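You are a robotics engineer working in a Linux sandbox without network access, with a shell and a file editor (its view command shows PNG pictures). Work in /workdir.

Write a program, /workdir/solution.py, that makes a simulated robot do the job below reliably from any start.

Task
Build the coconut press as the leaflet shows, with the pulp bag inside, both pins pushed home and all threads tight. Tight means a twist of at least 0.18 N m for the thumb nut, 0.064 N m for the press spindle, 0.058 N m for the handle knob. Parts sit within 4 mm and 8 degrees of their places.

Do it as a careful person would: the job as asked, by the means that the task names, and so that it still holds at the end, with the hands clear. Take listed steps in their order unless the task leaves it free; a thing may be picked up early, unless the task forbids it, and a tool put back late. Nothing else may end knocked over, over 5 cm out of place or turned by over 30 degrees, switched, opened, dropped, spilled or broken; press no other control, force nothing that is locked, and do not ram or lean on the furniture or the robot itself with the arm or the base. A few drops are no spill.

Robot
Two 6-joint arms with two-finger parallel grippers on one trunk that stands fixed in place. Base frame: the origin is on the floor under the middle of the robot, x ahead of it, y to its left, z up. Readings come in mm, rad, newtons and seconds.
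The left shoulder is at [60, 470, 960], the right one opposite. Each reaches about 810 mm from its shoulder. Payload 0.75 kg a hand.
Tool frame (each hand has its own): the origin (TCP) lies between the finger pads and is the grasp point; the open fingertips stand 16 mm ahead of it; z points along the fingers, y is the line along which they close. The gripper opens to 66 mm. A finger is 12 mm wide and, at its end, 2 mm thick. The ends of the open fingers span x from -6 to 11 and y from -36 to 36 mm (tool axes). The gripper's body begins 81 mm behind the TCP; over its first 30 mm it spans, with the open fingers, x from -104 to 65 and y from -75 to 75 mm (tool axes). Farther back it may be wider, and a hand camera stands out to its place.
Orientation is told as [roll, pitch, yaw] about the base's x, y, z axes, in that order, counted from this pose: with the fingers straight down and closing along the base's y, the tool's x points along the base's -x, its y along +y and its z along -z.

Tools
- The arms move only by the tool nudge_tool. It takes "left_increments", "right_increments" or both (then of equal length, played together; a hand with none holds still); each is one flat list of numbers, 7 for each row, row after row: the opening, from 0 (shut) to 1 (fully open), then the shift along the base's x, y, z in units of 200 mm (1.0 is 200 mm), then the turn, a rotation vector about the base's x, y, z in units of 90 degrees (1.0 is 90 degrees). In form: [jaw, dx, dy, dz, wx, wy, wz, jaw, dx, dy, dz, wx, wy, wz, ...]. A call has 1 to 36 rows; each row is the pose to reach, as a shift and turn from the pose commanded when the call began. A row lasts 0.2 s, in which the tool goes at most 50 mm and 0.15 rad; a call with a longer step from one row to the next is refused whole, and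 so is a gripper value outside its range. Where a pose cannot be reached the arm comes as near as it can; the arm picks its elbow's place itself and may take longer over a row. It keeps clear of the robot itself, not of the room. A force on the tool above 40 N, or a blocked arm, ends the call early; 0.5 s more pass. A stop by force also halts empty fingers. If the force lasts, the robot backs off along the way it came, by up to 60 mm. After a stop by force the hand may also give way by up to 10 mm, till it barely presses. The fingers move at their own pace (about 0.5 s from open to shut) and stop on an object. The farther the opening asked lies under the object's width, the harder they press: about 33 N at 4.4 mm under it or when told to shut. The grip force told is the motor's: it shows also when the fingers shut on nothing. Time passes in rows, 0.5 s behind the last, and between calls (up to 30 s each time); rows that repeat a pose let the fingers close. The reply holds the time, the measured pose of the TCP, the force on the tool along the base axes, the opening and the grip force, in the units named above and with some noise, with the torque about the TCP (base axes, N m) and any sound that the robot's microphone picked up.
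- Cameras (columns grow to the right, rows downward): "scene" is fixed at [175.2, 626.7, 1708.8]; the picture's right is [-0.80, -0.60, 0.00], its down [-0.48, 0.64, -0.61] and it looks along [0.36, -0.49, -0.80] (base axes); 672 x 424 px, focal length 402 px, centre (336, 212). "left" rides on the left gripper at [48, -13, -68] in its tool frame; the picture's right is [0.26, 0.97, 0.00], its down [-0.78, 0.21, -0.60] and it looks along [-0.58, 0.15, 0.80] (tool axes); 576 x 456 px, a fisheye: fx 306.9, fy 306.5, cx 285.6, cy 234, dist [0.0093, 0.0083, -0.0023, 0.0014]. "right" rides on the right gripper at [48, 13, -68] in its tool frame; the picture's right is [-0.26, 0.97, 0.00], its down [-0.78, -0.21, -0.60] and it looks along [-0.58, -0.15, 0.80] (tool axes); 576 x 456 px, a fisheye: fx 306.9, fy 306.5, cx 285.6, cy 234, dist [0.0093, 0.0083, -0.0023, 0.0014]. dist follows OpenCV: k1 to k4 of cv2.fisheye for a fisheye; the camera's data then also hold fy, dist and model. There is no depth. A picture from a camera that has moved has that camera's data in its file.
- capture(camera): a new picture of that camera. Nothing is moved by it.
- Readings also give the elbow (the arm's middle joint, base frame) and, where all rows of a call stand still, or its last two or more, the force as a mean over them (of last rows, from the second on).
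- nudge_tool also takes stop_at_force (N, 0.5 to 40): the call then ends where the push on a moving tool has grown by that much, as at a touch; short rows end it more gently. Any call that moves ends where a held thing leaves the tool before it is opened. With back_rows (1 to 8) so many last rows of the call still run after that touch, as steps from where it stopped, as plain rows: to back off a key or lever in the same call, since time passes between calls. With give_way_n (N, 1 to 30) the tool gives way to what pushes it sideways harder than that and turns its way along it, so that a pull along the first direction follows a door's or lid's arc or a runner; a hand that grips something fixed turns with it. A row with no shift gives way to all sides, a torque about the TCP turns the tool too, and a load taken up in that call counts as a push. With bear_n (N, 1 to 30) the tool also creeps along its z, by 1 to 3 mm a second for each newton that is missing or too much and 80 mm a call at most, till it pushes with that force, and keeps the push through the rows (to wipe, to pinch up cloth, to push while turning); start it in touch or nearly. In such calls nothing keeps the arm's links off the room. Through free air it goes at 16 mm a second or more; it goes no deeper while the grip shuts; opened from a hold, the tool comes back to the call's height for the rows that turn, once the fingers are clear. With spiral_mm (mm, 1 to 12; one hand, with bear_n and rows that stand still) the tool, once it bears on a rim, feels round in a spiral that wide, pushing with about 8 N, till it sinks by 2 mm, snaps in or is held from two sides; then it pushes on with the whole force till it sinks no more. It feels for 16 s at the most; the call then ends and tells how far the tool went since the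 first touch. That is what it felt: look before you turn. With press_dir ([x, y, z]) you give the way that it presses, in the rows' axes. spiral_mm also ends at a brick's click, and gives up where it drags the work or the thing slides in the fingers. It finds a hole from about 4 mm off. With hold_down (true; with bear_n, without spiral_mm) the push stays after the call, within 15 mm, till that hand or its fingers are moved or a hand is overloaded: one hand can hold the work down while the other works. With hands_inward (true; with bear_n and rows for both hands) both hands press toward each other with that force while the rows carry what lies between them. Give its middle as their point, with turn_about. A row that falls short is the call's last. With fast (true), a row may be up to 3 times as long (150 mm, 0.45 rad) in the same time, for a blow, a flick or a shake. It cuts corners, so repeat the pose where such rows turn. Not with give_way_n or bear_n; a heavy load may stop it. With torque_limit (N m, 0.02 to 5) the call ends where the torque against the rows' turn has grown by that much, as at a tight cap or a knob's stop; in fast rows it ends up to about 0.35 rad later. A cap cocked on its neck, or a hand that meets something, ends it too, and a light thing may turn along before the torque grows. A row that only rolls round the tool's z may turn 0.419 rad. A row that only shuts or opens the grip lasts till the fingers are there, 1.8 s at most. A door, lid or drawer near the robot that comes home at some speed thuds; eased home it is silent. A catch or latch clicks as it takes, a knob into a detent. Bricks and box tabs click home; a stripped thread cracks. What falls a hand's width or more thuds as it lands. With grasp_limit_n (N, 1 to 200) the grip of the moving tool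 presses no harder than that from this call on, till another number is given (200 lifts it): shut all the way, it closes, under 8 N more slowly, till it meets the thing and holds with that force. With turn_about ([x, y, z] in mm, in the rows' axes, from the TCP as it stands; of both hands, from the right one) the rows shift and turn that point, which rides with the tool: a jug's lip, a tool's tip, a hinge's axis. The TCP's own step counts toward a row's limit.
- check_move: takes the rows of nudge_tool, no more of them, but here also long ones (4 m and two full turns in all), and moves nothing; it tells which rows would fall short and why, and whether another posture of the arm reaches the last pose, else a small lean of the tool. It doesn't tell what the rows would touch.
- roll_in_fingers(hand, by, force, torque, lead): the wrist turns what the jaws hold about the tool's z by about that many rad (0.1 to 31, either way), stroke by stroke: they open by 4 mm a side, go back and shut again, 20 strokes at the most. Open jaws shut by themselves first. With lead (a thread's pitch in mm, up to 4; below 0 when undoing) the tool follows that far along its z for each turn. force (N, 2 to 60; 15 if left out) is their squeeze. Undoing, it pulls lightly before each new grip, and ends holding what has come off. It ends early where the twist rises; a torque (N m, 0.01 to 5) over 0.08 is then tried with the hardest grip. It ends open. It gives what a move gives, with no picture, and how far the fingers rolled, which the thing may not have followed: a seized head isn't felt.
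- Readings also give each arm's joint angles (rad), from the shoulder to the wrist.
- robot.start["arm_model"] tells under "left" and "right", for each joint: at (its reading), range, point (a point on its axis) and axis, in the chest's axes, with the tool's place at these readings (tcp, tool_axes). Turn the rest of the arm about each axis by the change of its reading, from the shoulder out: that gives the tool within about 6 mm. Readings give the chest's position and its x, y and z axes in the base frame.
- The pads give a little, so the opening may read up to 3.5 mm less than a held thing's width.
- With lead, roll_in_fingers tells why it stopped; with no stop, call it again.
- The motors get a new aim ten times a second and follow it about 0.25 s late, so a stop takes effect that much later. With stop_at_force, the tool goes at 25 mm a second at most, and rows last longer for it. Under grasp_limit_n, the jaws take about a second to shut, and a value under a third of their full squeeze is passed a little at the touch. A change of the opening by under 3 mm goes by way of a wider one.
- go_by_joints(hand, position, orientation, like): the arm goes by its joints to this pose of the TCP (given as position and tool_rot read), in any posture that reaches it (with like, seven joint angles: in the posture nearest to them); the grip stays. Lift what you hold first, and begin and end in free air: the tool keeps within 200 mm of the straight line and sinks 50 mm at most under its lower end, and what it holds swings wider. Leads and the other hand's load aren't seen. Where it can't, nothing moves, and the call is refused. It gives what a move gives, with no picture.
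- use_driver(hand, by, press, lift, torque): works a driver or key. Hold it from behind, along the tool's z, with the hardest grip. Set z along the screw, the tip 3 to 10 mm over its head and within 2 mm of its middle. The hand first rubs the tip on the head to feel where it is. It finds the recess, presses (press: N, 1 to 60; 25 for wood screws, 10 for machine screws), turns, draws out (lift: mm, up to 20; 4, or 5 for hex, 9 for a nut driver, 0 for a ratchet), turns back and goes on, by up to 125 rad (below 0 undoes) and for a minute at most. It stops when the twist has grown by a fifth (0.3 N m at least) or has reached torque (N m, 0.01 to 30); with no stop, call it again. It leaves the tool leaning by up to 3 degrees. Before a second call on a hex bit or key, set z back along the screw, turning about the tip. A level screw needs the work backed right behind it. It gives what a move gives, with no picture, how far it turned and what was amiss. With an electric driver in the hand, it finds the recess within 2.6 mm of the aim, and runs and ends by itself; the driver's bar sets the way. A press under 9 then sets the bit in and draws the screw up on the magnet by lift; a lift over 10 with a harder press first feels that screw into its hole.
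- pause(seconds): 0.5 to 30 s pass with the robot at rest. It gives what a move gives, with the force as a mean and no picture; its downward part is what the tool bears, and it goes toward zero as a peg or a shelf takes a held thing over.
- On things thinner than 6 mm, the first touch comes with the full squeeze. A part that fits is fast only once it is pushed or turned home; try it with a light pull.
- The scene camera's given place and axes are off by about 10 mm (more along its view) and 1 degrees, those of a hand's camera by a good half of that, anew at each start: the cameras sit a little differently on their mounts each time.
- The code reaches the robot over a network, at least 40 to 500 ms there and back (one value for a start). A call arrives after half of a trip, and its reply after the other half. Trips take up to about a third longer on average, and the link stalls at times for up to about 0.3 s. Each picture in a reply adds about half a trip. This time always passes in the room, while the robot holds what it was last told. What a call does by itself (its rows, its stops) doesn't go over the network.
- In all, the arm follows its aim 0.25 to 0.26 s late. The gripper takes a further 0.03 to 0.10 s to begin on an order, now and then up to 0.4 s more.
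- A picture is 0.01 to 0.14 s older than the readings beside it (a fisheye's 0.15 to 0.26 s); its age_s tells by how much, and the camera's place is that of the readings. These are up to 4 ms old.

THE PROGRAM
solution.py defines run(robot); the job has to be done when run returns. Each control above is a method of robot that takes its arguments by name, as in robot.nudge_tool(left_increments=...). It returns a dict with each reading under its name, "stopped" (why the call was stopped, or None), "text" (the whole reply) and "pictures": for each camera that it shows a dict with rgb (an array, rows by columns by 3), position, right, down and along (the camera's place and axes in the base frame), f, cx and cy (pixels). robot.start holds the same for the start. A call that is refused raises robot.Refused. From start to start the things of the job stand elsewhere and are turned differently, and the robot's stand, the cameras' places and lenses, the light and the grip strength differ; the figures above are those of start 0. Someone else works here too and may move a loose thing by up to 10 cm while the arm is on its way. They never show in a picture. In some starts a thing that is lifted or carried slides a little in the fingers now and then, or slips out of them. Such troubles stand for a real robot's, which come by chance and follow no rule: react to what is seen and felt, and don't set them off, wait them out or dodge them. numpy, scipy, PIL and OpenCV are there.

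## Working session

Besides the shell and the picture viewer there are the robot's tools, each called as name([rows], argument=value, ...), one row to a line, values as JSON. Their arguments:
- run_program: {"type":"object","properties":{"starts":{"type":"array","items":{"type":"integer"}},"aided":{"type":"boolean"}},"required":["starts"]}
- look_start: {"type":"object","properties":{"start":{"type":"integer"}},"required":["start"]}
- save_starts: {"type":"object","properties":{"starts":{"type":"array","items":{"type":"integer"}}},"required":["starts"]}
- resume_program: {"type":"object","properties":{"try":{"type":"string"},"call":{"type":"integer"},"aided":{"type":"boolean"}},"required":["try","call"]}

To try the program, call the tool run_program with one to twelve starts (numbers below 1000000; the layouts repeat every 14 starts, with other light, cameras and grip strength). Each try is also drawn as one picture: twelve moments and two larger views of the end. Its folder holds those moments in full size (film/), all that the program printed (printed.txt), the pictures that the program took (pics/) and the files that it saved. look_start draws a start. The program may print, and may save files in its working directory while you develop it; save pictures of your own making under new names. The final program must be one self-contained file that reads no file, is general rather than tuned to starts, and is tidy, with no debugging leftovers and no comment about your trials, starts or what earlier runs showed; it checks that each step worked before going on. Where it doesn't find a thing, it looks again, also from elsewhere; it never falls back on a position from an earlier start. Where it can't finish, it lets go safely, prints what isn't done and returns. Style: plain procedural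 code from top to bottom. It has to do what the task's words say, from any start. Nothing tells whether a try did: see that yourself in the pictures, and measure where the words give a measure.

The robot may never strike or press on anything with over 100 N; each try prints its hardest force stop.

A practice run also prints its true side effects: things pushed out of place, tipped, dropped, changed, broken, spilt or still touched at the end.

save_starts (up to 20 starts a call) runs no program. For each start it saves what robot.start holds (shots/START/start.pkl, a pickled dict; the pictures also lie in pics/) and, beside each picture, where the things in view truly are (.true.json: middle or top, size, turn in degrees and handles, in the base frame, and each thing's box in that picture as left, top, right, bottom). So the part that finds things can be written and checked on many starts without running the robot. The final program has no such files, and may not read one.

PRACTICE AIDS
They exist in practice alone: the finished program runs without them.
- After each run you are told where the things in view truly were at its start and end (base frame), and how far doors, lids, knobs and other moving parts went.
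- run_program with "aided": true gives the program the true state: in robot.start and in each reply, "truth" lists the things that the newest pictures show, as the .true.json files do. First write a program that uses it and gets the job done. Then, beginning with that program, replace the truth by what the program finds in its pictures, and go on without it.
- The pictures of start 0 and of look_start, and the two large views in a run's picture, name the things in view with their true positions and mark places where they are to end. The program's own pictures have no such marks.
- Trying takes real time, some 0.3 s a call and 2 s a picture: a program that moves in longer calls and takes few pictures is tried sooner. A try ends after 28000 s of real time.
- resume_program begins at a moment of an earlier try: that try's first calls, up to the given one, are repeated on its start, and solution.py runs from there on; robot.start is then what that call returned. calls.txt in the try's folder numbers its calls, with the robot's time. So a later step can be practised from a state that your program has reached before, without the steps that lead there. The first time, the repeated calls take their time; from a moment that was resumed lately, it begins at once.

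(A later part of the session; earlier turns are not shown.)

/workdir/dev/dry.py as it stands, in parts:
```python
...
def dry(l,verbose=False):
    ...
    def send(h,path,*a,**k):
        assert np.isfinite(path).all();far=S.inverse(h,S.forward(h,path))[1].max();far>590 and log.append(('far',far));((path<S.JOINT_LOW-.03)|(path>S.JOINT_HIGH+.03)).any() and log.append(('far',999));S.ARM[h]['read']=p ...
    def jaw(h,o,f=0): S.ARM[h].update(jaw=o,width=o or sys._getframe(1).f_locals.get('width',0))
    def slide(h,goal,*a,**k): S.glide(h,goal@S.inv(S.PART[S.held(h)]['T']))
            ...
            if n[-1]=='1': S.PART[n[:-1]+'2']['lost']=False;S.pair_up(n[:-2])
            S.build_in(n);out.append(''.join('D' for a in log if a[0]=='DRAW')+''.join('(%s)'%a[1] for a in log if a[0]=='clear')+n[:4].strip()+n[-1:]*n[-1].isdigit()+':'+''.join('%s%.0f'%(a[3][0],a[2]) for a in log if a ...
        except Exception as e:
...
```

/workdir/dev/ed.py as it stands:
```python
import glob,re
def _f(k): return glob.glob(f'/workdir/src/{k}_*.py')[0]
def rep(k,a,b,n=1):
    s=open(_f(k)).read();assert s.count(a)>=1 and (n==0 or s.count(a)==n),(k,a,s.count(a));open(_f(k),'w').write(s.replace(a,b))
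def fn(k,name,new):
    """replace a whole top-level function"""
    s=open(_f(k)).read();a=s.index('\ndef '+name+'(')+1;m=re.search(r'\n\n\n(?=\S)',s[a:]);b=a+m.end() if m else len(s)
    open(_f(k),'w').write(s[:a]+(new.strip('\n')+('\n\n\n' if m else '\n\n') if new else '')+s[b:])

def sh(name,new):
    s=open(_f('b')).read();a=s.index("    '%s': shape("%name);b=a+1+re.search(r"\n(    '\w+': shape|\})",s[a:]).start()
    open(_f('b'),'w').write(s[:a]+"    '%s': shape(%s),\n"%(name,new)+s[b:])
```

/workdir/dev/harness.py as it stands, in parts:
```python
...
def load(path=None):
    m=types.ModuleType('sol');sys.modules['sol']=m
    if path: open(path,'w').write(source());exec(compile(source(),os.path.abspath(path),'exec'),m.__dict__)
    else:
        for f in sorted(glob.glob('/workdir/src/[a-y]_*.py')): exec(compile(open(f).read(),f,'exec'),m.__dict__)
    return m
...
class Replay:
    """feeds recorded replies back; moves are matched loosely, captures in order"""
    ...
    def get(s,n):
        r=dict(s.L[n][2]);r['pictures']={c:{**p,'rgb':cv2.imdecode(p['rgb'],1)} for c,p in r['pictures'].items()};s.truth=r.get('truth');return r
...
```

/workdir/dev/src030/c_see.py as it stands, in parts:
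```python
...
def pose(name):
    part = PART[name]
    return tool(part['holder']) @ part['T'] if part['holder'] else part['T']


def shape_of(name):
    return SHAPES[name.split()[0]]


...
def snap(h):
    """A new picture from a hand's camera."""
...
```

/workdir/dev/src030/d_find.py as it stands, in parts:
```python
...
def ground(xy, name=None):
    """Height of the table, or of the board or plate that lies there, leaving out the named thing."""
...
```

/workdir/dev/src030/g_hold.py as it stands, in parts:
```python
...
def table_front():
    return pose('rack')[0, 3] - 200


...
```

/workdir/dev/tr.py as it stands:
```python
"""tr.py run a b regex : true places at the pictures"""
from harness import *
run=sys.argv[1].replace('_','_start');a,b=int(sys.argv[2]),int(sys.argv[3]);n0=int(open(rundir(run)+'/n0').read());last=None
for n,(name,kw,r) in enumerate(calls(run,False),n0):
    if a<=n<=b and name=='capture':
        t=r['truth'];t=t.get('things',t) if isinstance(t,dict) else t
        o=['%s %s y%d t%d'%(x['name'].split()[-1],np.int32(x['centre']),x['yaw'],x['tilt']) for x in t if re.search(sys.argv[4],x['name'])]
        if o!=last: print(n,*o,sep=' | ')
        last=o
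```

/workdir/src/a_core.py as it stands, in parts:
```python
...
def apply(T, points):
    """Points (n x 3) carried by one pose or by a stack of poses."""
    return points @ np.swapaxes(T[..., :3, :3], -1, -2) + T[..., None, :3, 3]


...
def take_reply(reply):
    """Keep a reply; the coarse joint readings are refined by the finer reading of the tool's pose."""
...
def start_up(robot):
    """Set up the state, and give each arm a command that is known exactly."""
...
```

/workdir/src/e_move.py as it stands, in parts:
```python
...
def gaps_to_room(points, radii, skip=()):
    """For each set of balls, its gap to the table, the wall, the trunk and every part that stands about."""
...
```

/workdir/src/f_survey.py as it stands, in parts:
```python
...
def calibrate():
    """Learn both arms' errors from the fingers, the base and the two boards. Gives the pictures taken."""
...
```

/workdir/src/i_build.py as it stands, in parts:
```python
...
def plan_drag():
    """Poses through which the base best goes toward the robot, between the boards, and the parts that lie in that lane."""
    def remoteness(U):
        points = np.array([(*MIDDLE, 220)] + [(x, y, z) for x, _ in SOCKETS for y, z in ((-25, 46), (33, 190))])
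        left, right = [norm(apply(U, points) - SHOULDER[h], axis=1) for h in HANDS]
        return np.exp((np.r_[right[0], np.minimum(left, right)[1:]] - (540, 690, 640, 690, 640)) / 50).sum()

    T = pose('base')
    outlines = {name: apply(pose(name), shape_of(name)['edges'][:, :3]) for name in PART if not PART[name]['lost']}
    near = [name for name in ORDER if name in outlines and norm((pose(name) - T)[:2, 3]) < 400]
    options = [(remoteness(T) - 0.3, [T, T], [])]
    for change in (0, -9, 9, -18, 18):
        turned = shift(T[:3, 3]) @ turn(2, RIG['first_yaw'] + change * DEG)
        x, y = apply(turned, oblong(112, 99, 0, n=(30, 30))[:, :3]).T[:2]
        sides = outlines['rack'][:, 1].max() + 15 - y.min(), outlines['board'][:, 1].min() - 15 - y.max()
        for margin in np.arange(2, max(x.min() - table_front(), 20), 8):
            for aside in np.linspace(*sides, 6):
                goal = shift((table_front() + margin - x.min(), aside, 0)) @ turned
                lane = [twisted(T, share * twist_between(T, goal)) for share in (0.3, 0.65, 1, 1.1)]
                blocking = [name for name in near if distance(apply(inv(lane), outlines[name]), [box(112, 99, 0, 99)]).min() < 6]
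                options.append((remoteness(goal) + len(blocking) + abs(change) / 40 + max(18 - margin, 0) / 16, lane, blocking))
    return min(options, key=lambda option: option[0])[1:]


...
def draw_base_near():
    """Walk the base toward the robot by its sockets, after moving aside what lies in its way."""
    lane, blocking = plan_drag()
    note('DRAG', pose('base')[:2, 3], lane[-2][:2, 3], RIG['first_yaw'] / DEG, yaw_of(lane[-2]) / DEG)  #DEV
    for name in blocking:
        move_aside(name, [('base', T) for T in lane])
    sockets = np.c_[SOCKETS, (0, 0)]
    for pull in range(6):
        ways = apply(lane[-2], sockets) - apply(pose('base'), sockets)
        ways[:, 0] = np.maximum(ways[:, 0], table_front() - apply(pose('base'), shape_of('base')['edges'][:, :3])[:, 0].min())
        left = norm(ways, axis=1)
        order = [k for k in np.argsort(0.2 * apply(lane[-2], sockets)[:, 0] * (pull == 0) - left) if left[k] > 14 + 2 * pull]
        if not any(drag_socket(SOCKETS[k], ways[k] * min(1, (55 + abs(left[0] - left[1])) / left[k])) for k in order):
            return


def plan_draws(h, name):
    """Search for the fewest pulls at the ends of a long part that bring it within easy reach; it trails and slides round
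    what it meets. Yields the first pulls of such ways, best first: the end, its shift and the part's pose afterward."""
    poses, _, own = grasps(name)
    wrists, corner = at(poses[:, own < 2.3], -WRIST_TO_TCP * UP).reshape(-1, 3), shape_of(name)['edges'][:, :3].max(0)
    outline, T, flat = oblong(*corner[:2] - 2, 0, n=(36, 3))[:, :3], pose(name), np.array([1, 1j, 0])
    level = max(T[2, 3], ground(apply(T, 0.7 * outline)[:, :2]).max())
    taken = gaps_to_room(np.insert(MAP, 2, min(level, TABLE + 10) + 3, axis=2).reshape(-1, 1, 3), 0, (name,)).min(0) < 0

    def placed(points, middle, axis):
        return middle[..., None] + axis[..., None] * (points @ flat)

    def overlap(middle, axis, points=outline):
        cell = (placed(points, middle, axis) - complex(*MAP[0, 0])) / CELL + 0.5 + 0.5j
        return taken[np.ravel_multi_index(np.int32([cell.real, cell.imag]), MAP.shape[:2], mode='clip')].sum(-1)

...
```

View /workdir/pics/a.png

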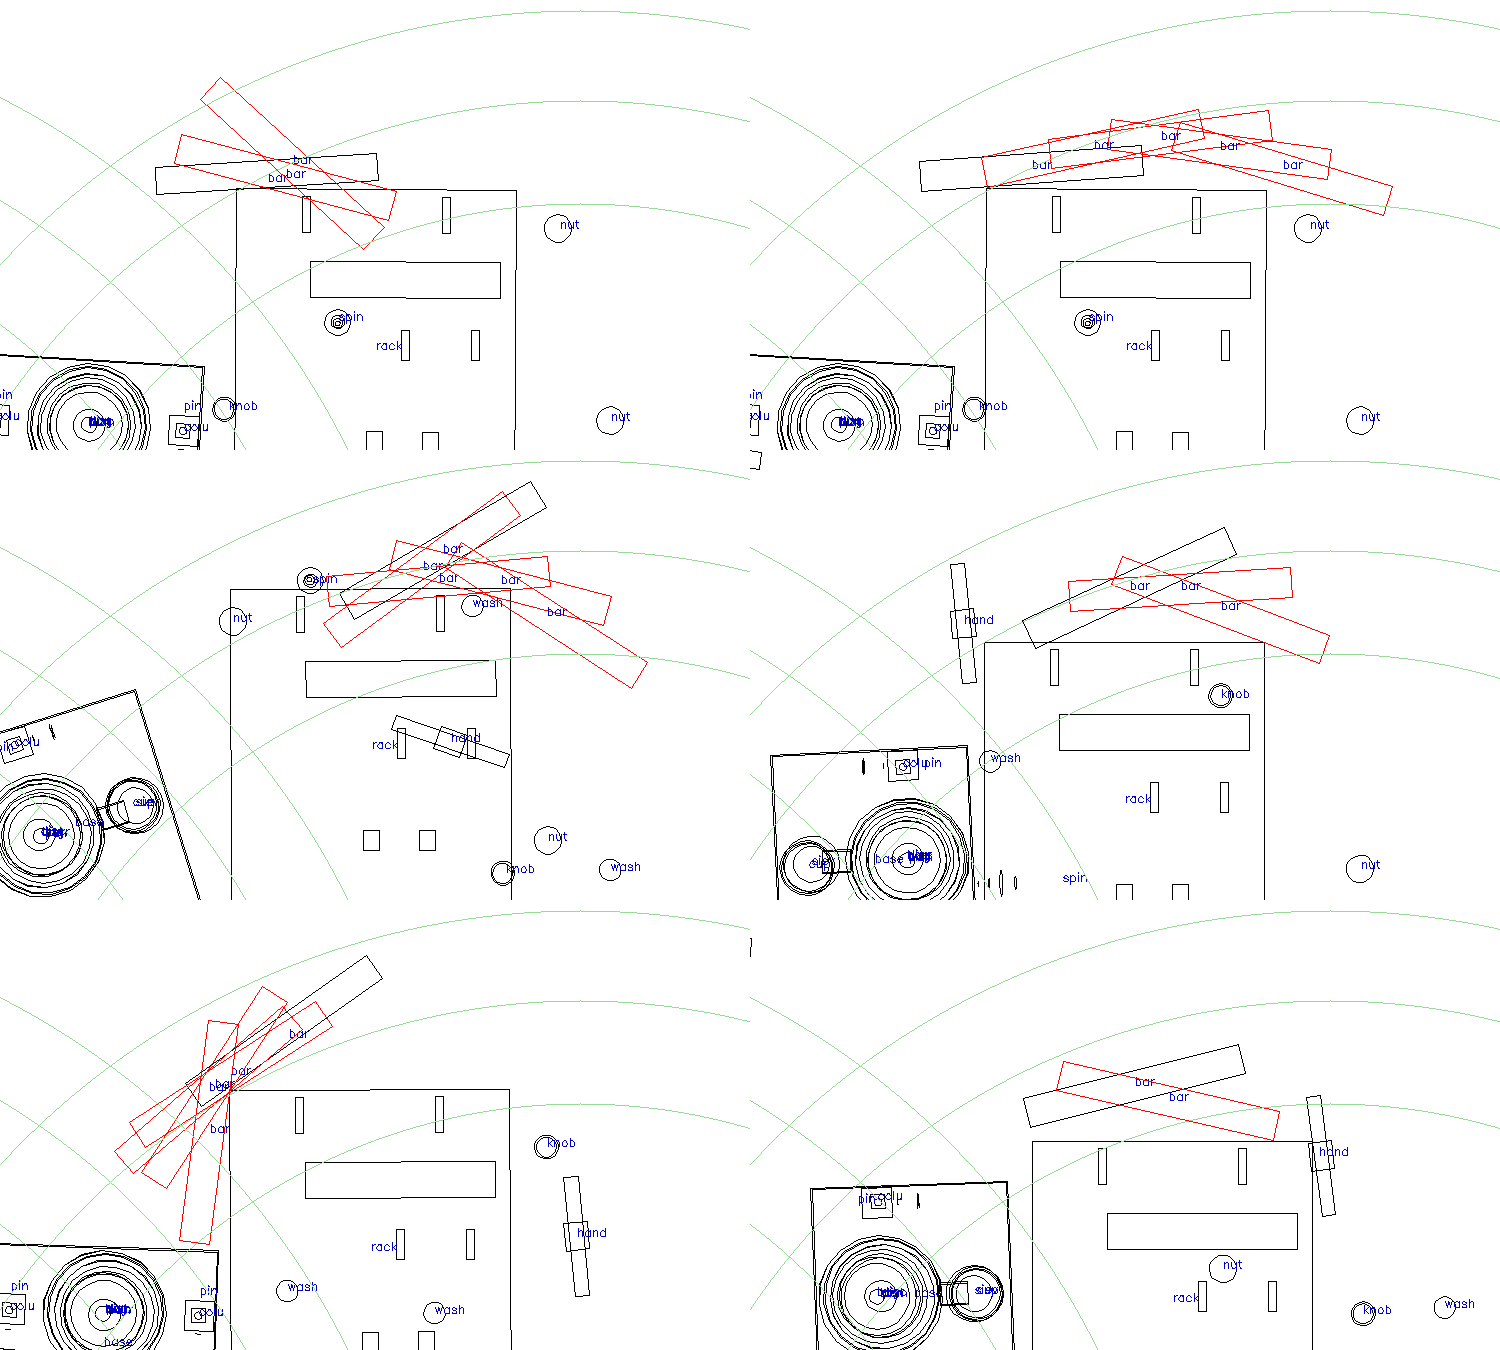

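```bash
cd /workdir/dev; python - <<'E'
from ed import *
rep('i','''    level = max(T[2, 3], ground(apply(T, 0.7 * outline)[:, :2]).max())
    taken = gaps_to_room(np.insert(MAP, 2, min(level, TABLE + 10) + 3, axis=2)''','''    level = TABLE + 10 * (T[2, 3] > TABLE + 4.5)
    taken = gaps_to_room(np.insert(MAP, 2, level + 3, axis=2)''')
E
python tr.py 030_51 340 2500 "pin|base" | awk '{k=$0; sub(/^[0-9]+/,"",k); if(k!=p && length(k)>70) print; p=k}' | sed 's/  */ /g' | awk 'NR%3==1' | head -14
cat > rc.py <<'E'
from harness import *
S=load();R=Replay(sys.argv[1],S);S.note=lambda *a,**k:0;S.start_up(R)
pics=[]
def snap0(h,snap=S.snap):
    while R.L[R.n+1][0]!='capture': R.n+=1;S.take_reply(R.get(R.n))
    return snap(R.L[R.n+1][1]['camera'])
S.snap=snap0;S.travel=S.park=S.set_jaw=lambda *a:0
S.calibrate();print(S.pose('rack')[:3,3],S.pose('board')[:3,3],S.pose('base')[:3,3])
E
python rc.py 030_start39; bash D
```

```text
345 | base [411 11 775] y5 t0 | pin [504 42 786] y6 t88 | pin [ 402 -321 766] y-91 t90
365 | base [411 11 775] y5 t0 | pin [504 42 786] y6 t88 | pin [319 -17 786] y5 t91
373 | base [411 11 775] y5 t0 | pin [504 42 786] y6 t88 | pin [319 -13 787] y5 t91
931 | base [411 11 775] y5 t0 | pin [505 42 786] y7 t88 | pin [315 27 786] y4 t88
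997 | base [418 7 775] y1 t0 | pin [512 32 786] y3 t88 | pin [322 28 786] y1 t88
1110 | base [438 3 775] y-2 t0 | pin [534 21 786] y-1 t88 | pin [344 30 786] y-4 t88
1251 | base [438 3 775] y-3 t0 | pin [534 20 786] y-2 t88 | pin [344 31 786] y-4 t88
1344 | base [439 3 775] y-3 t0 | pin [534 19 785] y-3 t87 | pin [345 31 786] y-4 t88
1489 | base [440 4 775] y-3 t0 | pin [535 19 785] y-4 t87 | pin [346 32 786] y-5 t88
1735 | base [444 4 775] y-5 t0 | pin [540 15 785] y-6 t87 | pin [351 34 786] y-6 t88
[ 563.8 -261.4  739.9] [566.7 312.1 740. ] [612.6  30.  740.7]
0 [488  15]6>7 x2['bag', 'washer 2', 'knob'] colu1:h6 cup:p8 DDDbar:p7 wash1:p7 !nut 1<screw:360> !nut 2<screw:360> !spindle<screw:360> !knob<screw:360> 14
1 [430   6]-90>-96 x3['cup', 'bag', 'nut 1', 'knob'] colu1:h5^594^592^592 DDbar:p8^596^596 !nut 1<screw:360> !nut 2<screw:360> !spindle<screw:360> !knob<screw:360> 24
2 [427   4]-87>-78 x3['bag']^596^596^596 wash2:c7p5 !nut 1<screw:360> !nut 2<screw:360> !spindle<screw:360> !knob<screw:360> 12
3 [432  17]-89>-98 x3['nut 2'] colu2:h5 pin2:h5^596^596 Dbar:p4 wash2:p6^592 !nut 1<screw:360> !nut 2<screw:360> !spindle<screw:360> !knob<screw:360> 11
4 [439 -17]94>93 x3[] (spindle)pin1:p2 pin2:h11^596^596^596^595 !nut 1<screw:360> !nut 2<screw:360> !spindle<screw:360> !knob<screw:360> 13
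5 [375   5]-91>-95 x3['cup', 'nut 1'] colu1:p6^593 !nut 1<screw:360> !nut 2<screw:360> !spindle<screw:360> Dhand:p4 !knob<screw:360> 15
6 [388 -35]-3>-5 x2['washer 1', 'spindle'] !nut 1<screw:360> !nut 2<screw:360> !spindle<screw:360> !knob<screw:360> 15
7 [429   6]-90>-96 x3['sieve'] colu1:h5 pin1:p6^592^592^590 wash1:p7 !nut 1<screw:360> !nut 2<screw:360> !spindle<screw:360> !knob<screw:360> 13
8 [440  -7]-178>-178 x2['sieve', 'nut 1'] pin1:h6 DDDbar:p5 !nut 1<screw:360> !nut 2<screw:360> !spindle<screw:360> hand:p8 !knob<screw:360> 19
9 [432  15]3>0 x2['nut 1', 'knob'] colu1:h6 Dbar:p5^596 !nut 1<screw:360> !nut 2<screw:360> !spindle<screw:360> !knob<screw:360> 11
10 [429  15]-91>-100 x3['sieve', 'bag', 'nut 1'] colu1:h6 pin1:p6^590^596 DDbar:p6 !nut 1<screw:360> !nut 2<screw:360> !spindle<screw:360>^596 !knob<screw:360> 16
11 [486  -2]-12>2 x3[] colu1:h7 cup:p9 siev:p6 pan:c4p2^596 DDbar:c8p5^592 wash1:p6 !nut 1<screw:360> !nut 2<screw:360> !spindle<screw:360> !knob<screw:360> 19
12 [383 -38]-89>-84 x3['disc']^595^593 !nut 1<screw:360> !nut 2<screw:360> !spindle<fetch:253> !knob<screw:360> 17
13 [390 -56]0>0 x3['sieve', 'nut 2']^596 cup:c4p2 Dbar:p4 !nut 1<screw:360> !nut 2<screw:360> !spindle<screw:360> !knob<screw:360> 21
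```

```bash
cd /workdir/dev; python - <<'E'
from ed import *
rep('i',"np.arange(2, max(x.min() - table_front(), 20), 8)","np.arange(-6, max(x.min() - table_front(), 20), 8)")
rep('i','''        ways[:, 0] = np.maximum(ways[:, 0], table_front() - apply(pose('base'), shape_of('base')['edges'][:, :3])[:, 0].min())
''','''        nearest = [min(at(pose('base'), (110 * np.sign(x), y, 0))[0] for y in (-97, 97)) for x, _ in SOCKETS]
        ways[:, 0] = np.maximum(ways[:, 0], table_front() - 12 - (min(nearest) if np.ptp(nearest) > 110 else np.array(nearest)))
''')
E
sed -i "s/f_locals.get('width',0))/f_locals.get('width',25))/; s/log.append(('far',far))/log.append(('far',far,[f.name for f in traceback.extract_stack()][-3][:4]))/; s/log.append(('far',999))/log.append(('far',999,''))/; s/'^%d'%a\[1\]/'^%d%s'%a[1:]/" dry.py; bash D;  python dry.py "[12]" v | grep -A12 "washer 2" | tail -1; python dry.py "[12]" v | grep -E "spindle" | head
```

```text
0 [490  16]6>7 x2['bag', 'washer 2', 'knob'] colu1:h6 cup:p7 DDDbar:p7 wash1:p7 nut1:c9p6/l40,75/l0,300^593hove/l35,120/l40,120^592hove 17
1 [417   2]-90>-88 x3['cup', 'bag', 'nut 1', 'knob'] colu1:h5^596hove^590hove^594hove DDbar:p8/l0,300/r0,300^594hove/l35,105^596hove/r40,105^595hove 25
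2 [409   8]-87>-89 x3['bag'] colu2:h5^593hove^596hove wash2:p7/r0,300^591hove nut2:p6/l0,300^594hove/l30,105^596hove/l35,105^593hove 12
3 [406  14]-89>-90 x3['nut 2'] colu2:h5 pin2:h6^596hove^590hove Dbar:p4/r0,300/l0,300^596hove/l40,135^596hove/l30,105^594hove 14
4 [439 -17]94>93 x3[] (spindle)pin1:p2 pin2:h11^596hove^596hove^596hove^595hove/r0,300/l0,300^596hove/r20,135^596hove/r30,135^593hove 15
5 [367   2]-91>-90 x3['cup', 'nut 1']^596hove/l0,300^596hove/r0,300/l30,135^595hove Dhand:p4/l35,135^593reac 15
6 [388 -35]-3>-5 x2['washer 1', 'spindle']/r35,90^593hove/l0,300/r25,135^596hove/r30,135^596hove 15
7 [415   2]-90>-88 x3['sieve'] colu1:h6^590reac^596hove^596hove wash1:p7/l0,300^593hove/r0,300^596hove/l30,105^596hove/l35,105^594hove 13
8 [440  -7]-178>-178 x2['sieve', 'nut 1'] pin1:h6 DDDbar:p5/r40,90/r0,300 spin:p6/r25,135^595reac hand:p7/r25,120^596hove 21
9 [432  15]3>0 x2['nut 1', 'knob'] colu1:h6 Dbar:p5^596hove/l35,90/l0,300^596hove/l25,150^595reac/l25,135^596hove 12
10 [410  10]-91>-89 x3['sieve', 'bag', 'nut 1'] colu1:h6^593hove DDbar:p6/l0,300^596hove/r0,300^593hove/l35,120^596reac/l35,105^595hove 18
11 [480   7]-12>0 x3[] colu1:h8 cup:p7^596hove pan:c4p2 DDbar:c9p6^595hove wash1:p6/l45,75^594hove/l0,300^591hove/l35,120^592reac/l40,120 20
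12 [372 -35]-89>-90 x3['disc']/r0,300/l0,300^594hove spin:p10/r20,165^594reac/r20,135^596hove 13
13 [390 -56]0>0 x3['sieve', 'nut 2']^596reac cup:c4p2 Dbar:p4/r40,120^596hove/r0,300/r25,165^593hove/r20,135^595hove 21
  stroke [ 404.  -130.6  182.5] -0.05 14.90 -0.26
grasp spindle [('left', inf, 130), ('right', 9.8, 55)]
PLAN spindle 9.85 pick
grip spindle 26.20 26.20 [-0. -0.  0.]
PLACED spindle 0.00 0.00 0.00
TIGHT spindle True 0.00 -0.33 0.00 -0.08
```

```bash
cd /workdir; ls; wc -l src/*; cat dev/from; cat dev/harness.py; cat solution.py
```

```text
dev
pics
runs
shots
solution.py
src
start0
   269 src/a_core.py
   130 src/b_shapes.py
   348 src/c_see.py
   165 src/d_find.py
   245 src/e_move.py
   195 src/f_survey.py
   281 src/g_hold.py
   170 src/h_fit.py
   460 src/i_build.py
  2263 total
'nut 1',
"""dev wrapper: logs calls, streams replies to calls.pkl, saves checkpoints"""
import os,sys
os.environ['OMP_NUM_THREADS']=os.environ['OPENBLAS_NUM_THREADS']='1'
import re,glob,types,pickle,time,numpy as np,cv2,traceback
np.set_printoptions(precision=1,suppress=True,linewidth=220)
def source(): return ''.join(open(f).read() for f in sorted(glob.glob('/workdir/src/[a-y]_*.py')))
def load(path=None):
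    m=types.ModuleType('sol');sys.modules['sol']=m
    if path: open(path,'w').write(source());exec(compile(source(),os.path.abspath(path),'exec'),m.__dict__)
    else:
        for f in sorted(glob.glob('/workdir/src/[a-y]_*.py')): exec(compile(open(f).read(),f,'exec'),m.__dict__)
    return m
def fmt(a): return ' '.join('%.2f'%x if isinstance(x,(float,np.floating)) else str(x) for x in a)
class Tap:
    def __init__(s,robot,S,n=0):
        s.robot=robot;s.start=robot.start;s.Refused=robot.Refused;s.f=open('calls.pkl','wb');s.n=n;open('n0','w').write(str(n));s.log=open('log.txt','w');s.t=robot.start.get('t',0);s.S=S;s.truth=robot.start.get('truth')
        s.put('start',{},robot.start);S.note=s.note
    def note(s,*a,seen=None):
        if seen:
            if not seen[3]: return
            with open('seen.pkl','ab') as f: pickle.dump((s.n,seen[1],seen[3],seen[2],seen[0]['camera'],np.float32(s.S.expected_edges(*seen[:3])[0])),f)
        print('%d %.0f'%(s.n,s.t),fmt(a),file=s.log,flush=True)
    def put(s,name,kw,r):
        r=dict(r);r['pictures']={c:{**p,'rgb':cv2.imencode('.png',p['rgb'])[1]} for c,p in (r.get('pictures') or {}).items()}
        pickle.dump((name,kw,r),s.f);s.f.flush()
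    def __getattr__(s,name):
        def call(**kw):
            r=getattr(s.robot,name)(**kw);s.n+=1;s.t=r.get('t',s.t);s.truth=r.get('truth',s.truth);s.put(name,kw,r)
            for l in r.get('text','').split('\n'):
                if not re.match(r'(stops so far|t:|left_|right_|chest|taken|(left|right) joints allow|$)',l): s.note('TEXT',l[:170])
            return r
        return call
    def checkpoint(s,tag):
        S=s.S;os.makedirs('ck',exist_ok=True);s.note('CHECKPOINT',tag,'cpu',time.process_time())
        np.save(f'ck/{s.n}.npy',key(S.RIG['reply']))
        pickle.dump(({k:v for k,v in S.RIG.items() if k not in('robot','after','check')},S.ARM,S.PART,S.FILTER),open(f'ck/{s.n}.pkl','wb'))
def restore(S,path,robot):
    for d,v in zip((S.RIG,S.ARM,S.PART,S.FILTER),pickle.load(open(path,'rb'))): d.clear();d.update(v)
    S.RIG['robot']=robot
def rundir(run): return glob.glob(f'/workdir/runs/{run}')[0]
def calls(run,decode=True):
    with open(rundir(run)+'/calls.pkl','rb') as f:
        while True:
            try: name,kw,r=pickle.load(f)
            except Exception: return
            if decode:
                for p in r['pictures'].values(): p['rgb']=cv2.imdecode(p['rgb'],1)
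            yield name,kw,r
class Replay:
    """feeds recorded replies back; moves are matched loosely, captures in order"""
    class Refused(Exception): pass
    class End(BaseException): pass
    def __init__(s,run,S,n=0):
        s.L=list(calls(run,False));s.n=n;s.start=s.get(n);S.note=lambda *a,**k:print(s.n,fmt(a))
    def get(s,n):
        r=dict(s.L[n][2]);r['pictures']={c:{**p,'rgb':cv2.imdecode(p['rgb'],1)} for c,p in r['pictures'].items()};s.truth=r.get('truth');return r
    def __getattr__(s,name):
        def call(**kw):
            if name=='go_by_joints' and s.L[s.n+1][0]!=name: raise s.Refused()
            s.n+=1
            if s.n>=len(s.L) or s.L[s.n][0]!=name: raise s.End(f'diverged at {s.n}: {name}')
            return s.get(s.n)
        return call
def packed(pics): return [{**{k:v for k,v in p.items() if k not in('grain','clear')},'rgb':cv2.imencode('.png',p['rgb'])[1]} for p in pics]
def unpacked(S,pics):
    for p in pics: p['rgb']=cv2.imdecode(p['rgb'],1);S.attend(p)
    return pics

def begin(robot,run=None,n=0):
    S=load('sol.py');tap=Tap(robot,S,n)
    if run: restore(S,rundir(run)+f'/ck/{n}.pkl',tap);S.take_reply(robot.start) if 'left_width' in robot.start else 0
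    else: S.start_up(tap)
    return S,tap
def stream(path):
    with open(path,'rb') as f:
        while True:
            try: yield pickle.load(f)
            except Exception: return
def short(e): return '%s: %s @ %s'%(type(e).__name__,e,' '.join('%s:%d'%(f.name,f.lineno) for f in traceback.extract_tb(e.__traceback__)[1:]))
def guarded(f):
    def run(robot):
        try: f(robot)
        except Exception as e: print(short(e))
    return run

def go(robot,upto='knob',frm=None):
    """the steps of run(), with checkpoints"""
    frm=whence(robot);S,tap=begin(robot,*(frm or ()));S.RIG['check']=tap.checkpoint
    for p in S.PART.values(): p.setdefault('tries',0)
    if os.path.exists('/workdir/dev/hook.py'): exec(open('/workdir/dev/hook.py').read(),S.__dict__)
    if not frm: S.persist(S.take_stock)
    if not S.RIG.get('drawn'): tap.checkpoint('drag');S.persist(S.draw_base_near);S.RIG['drawn']=1
    for n in S.ORDER[:S.ORDER.index(upto)+1]:
        if not S.PART[n].get('tight' if n.split()[0] in S.THREADS else 'built'):
            tap.checkpoint(n)
            if n[-1]=='1' and not S.PART[n]['built']: S.pair_up(n[:-2])
            S.persist(S.build_in,n);S.PART[n]['tight']=True
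    S.persist(S.stand_clear);tap.checkpoint('end');return S,tap

def key(r): return np.r_[r['left_position'],r['right_position'],r['left_width'],r['right_width'],100*np.array(r['right_tool_rot'])]
def whence(robot):
    """the checkpoint whose readings are nearest to robot.start"""
    if robot.start.get('t',1)<0.5: return None
    if 'left_position' not in robot.start: return eval(open('/workdir/dev/ck').read())
    fs=glob.glob('/workdir/runs/*/ck/*.npy');k=key(robot.start);f=min(sorted(fs),key=lambda f:np.linalg.norm(np.load(f)-k))
    return f.split('/')[-3],int(os.path.basename(f)[:-4])
import sys; sys.path.insert(0,'/workdir/dev')
from harness import *
@guarded
def run(robot): go(robot,*eval(open('/workdir/dev/from').read()))
```

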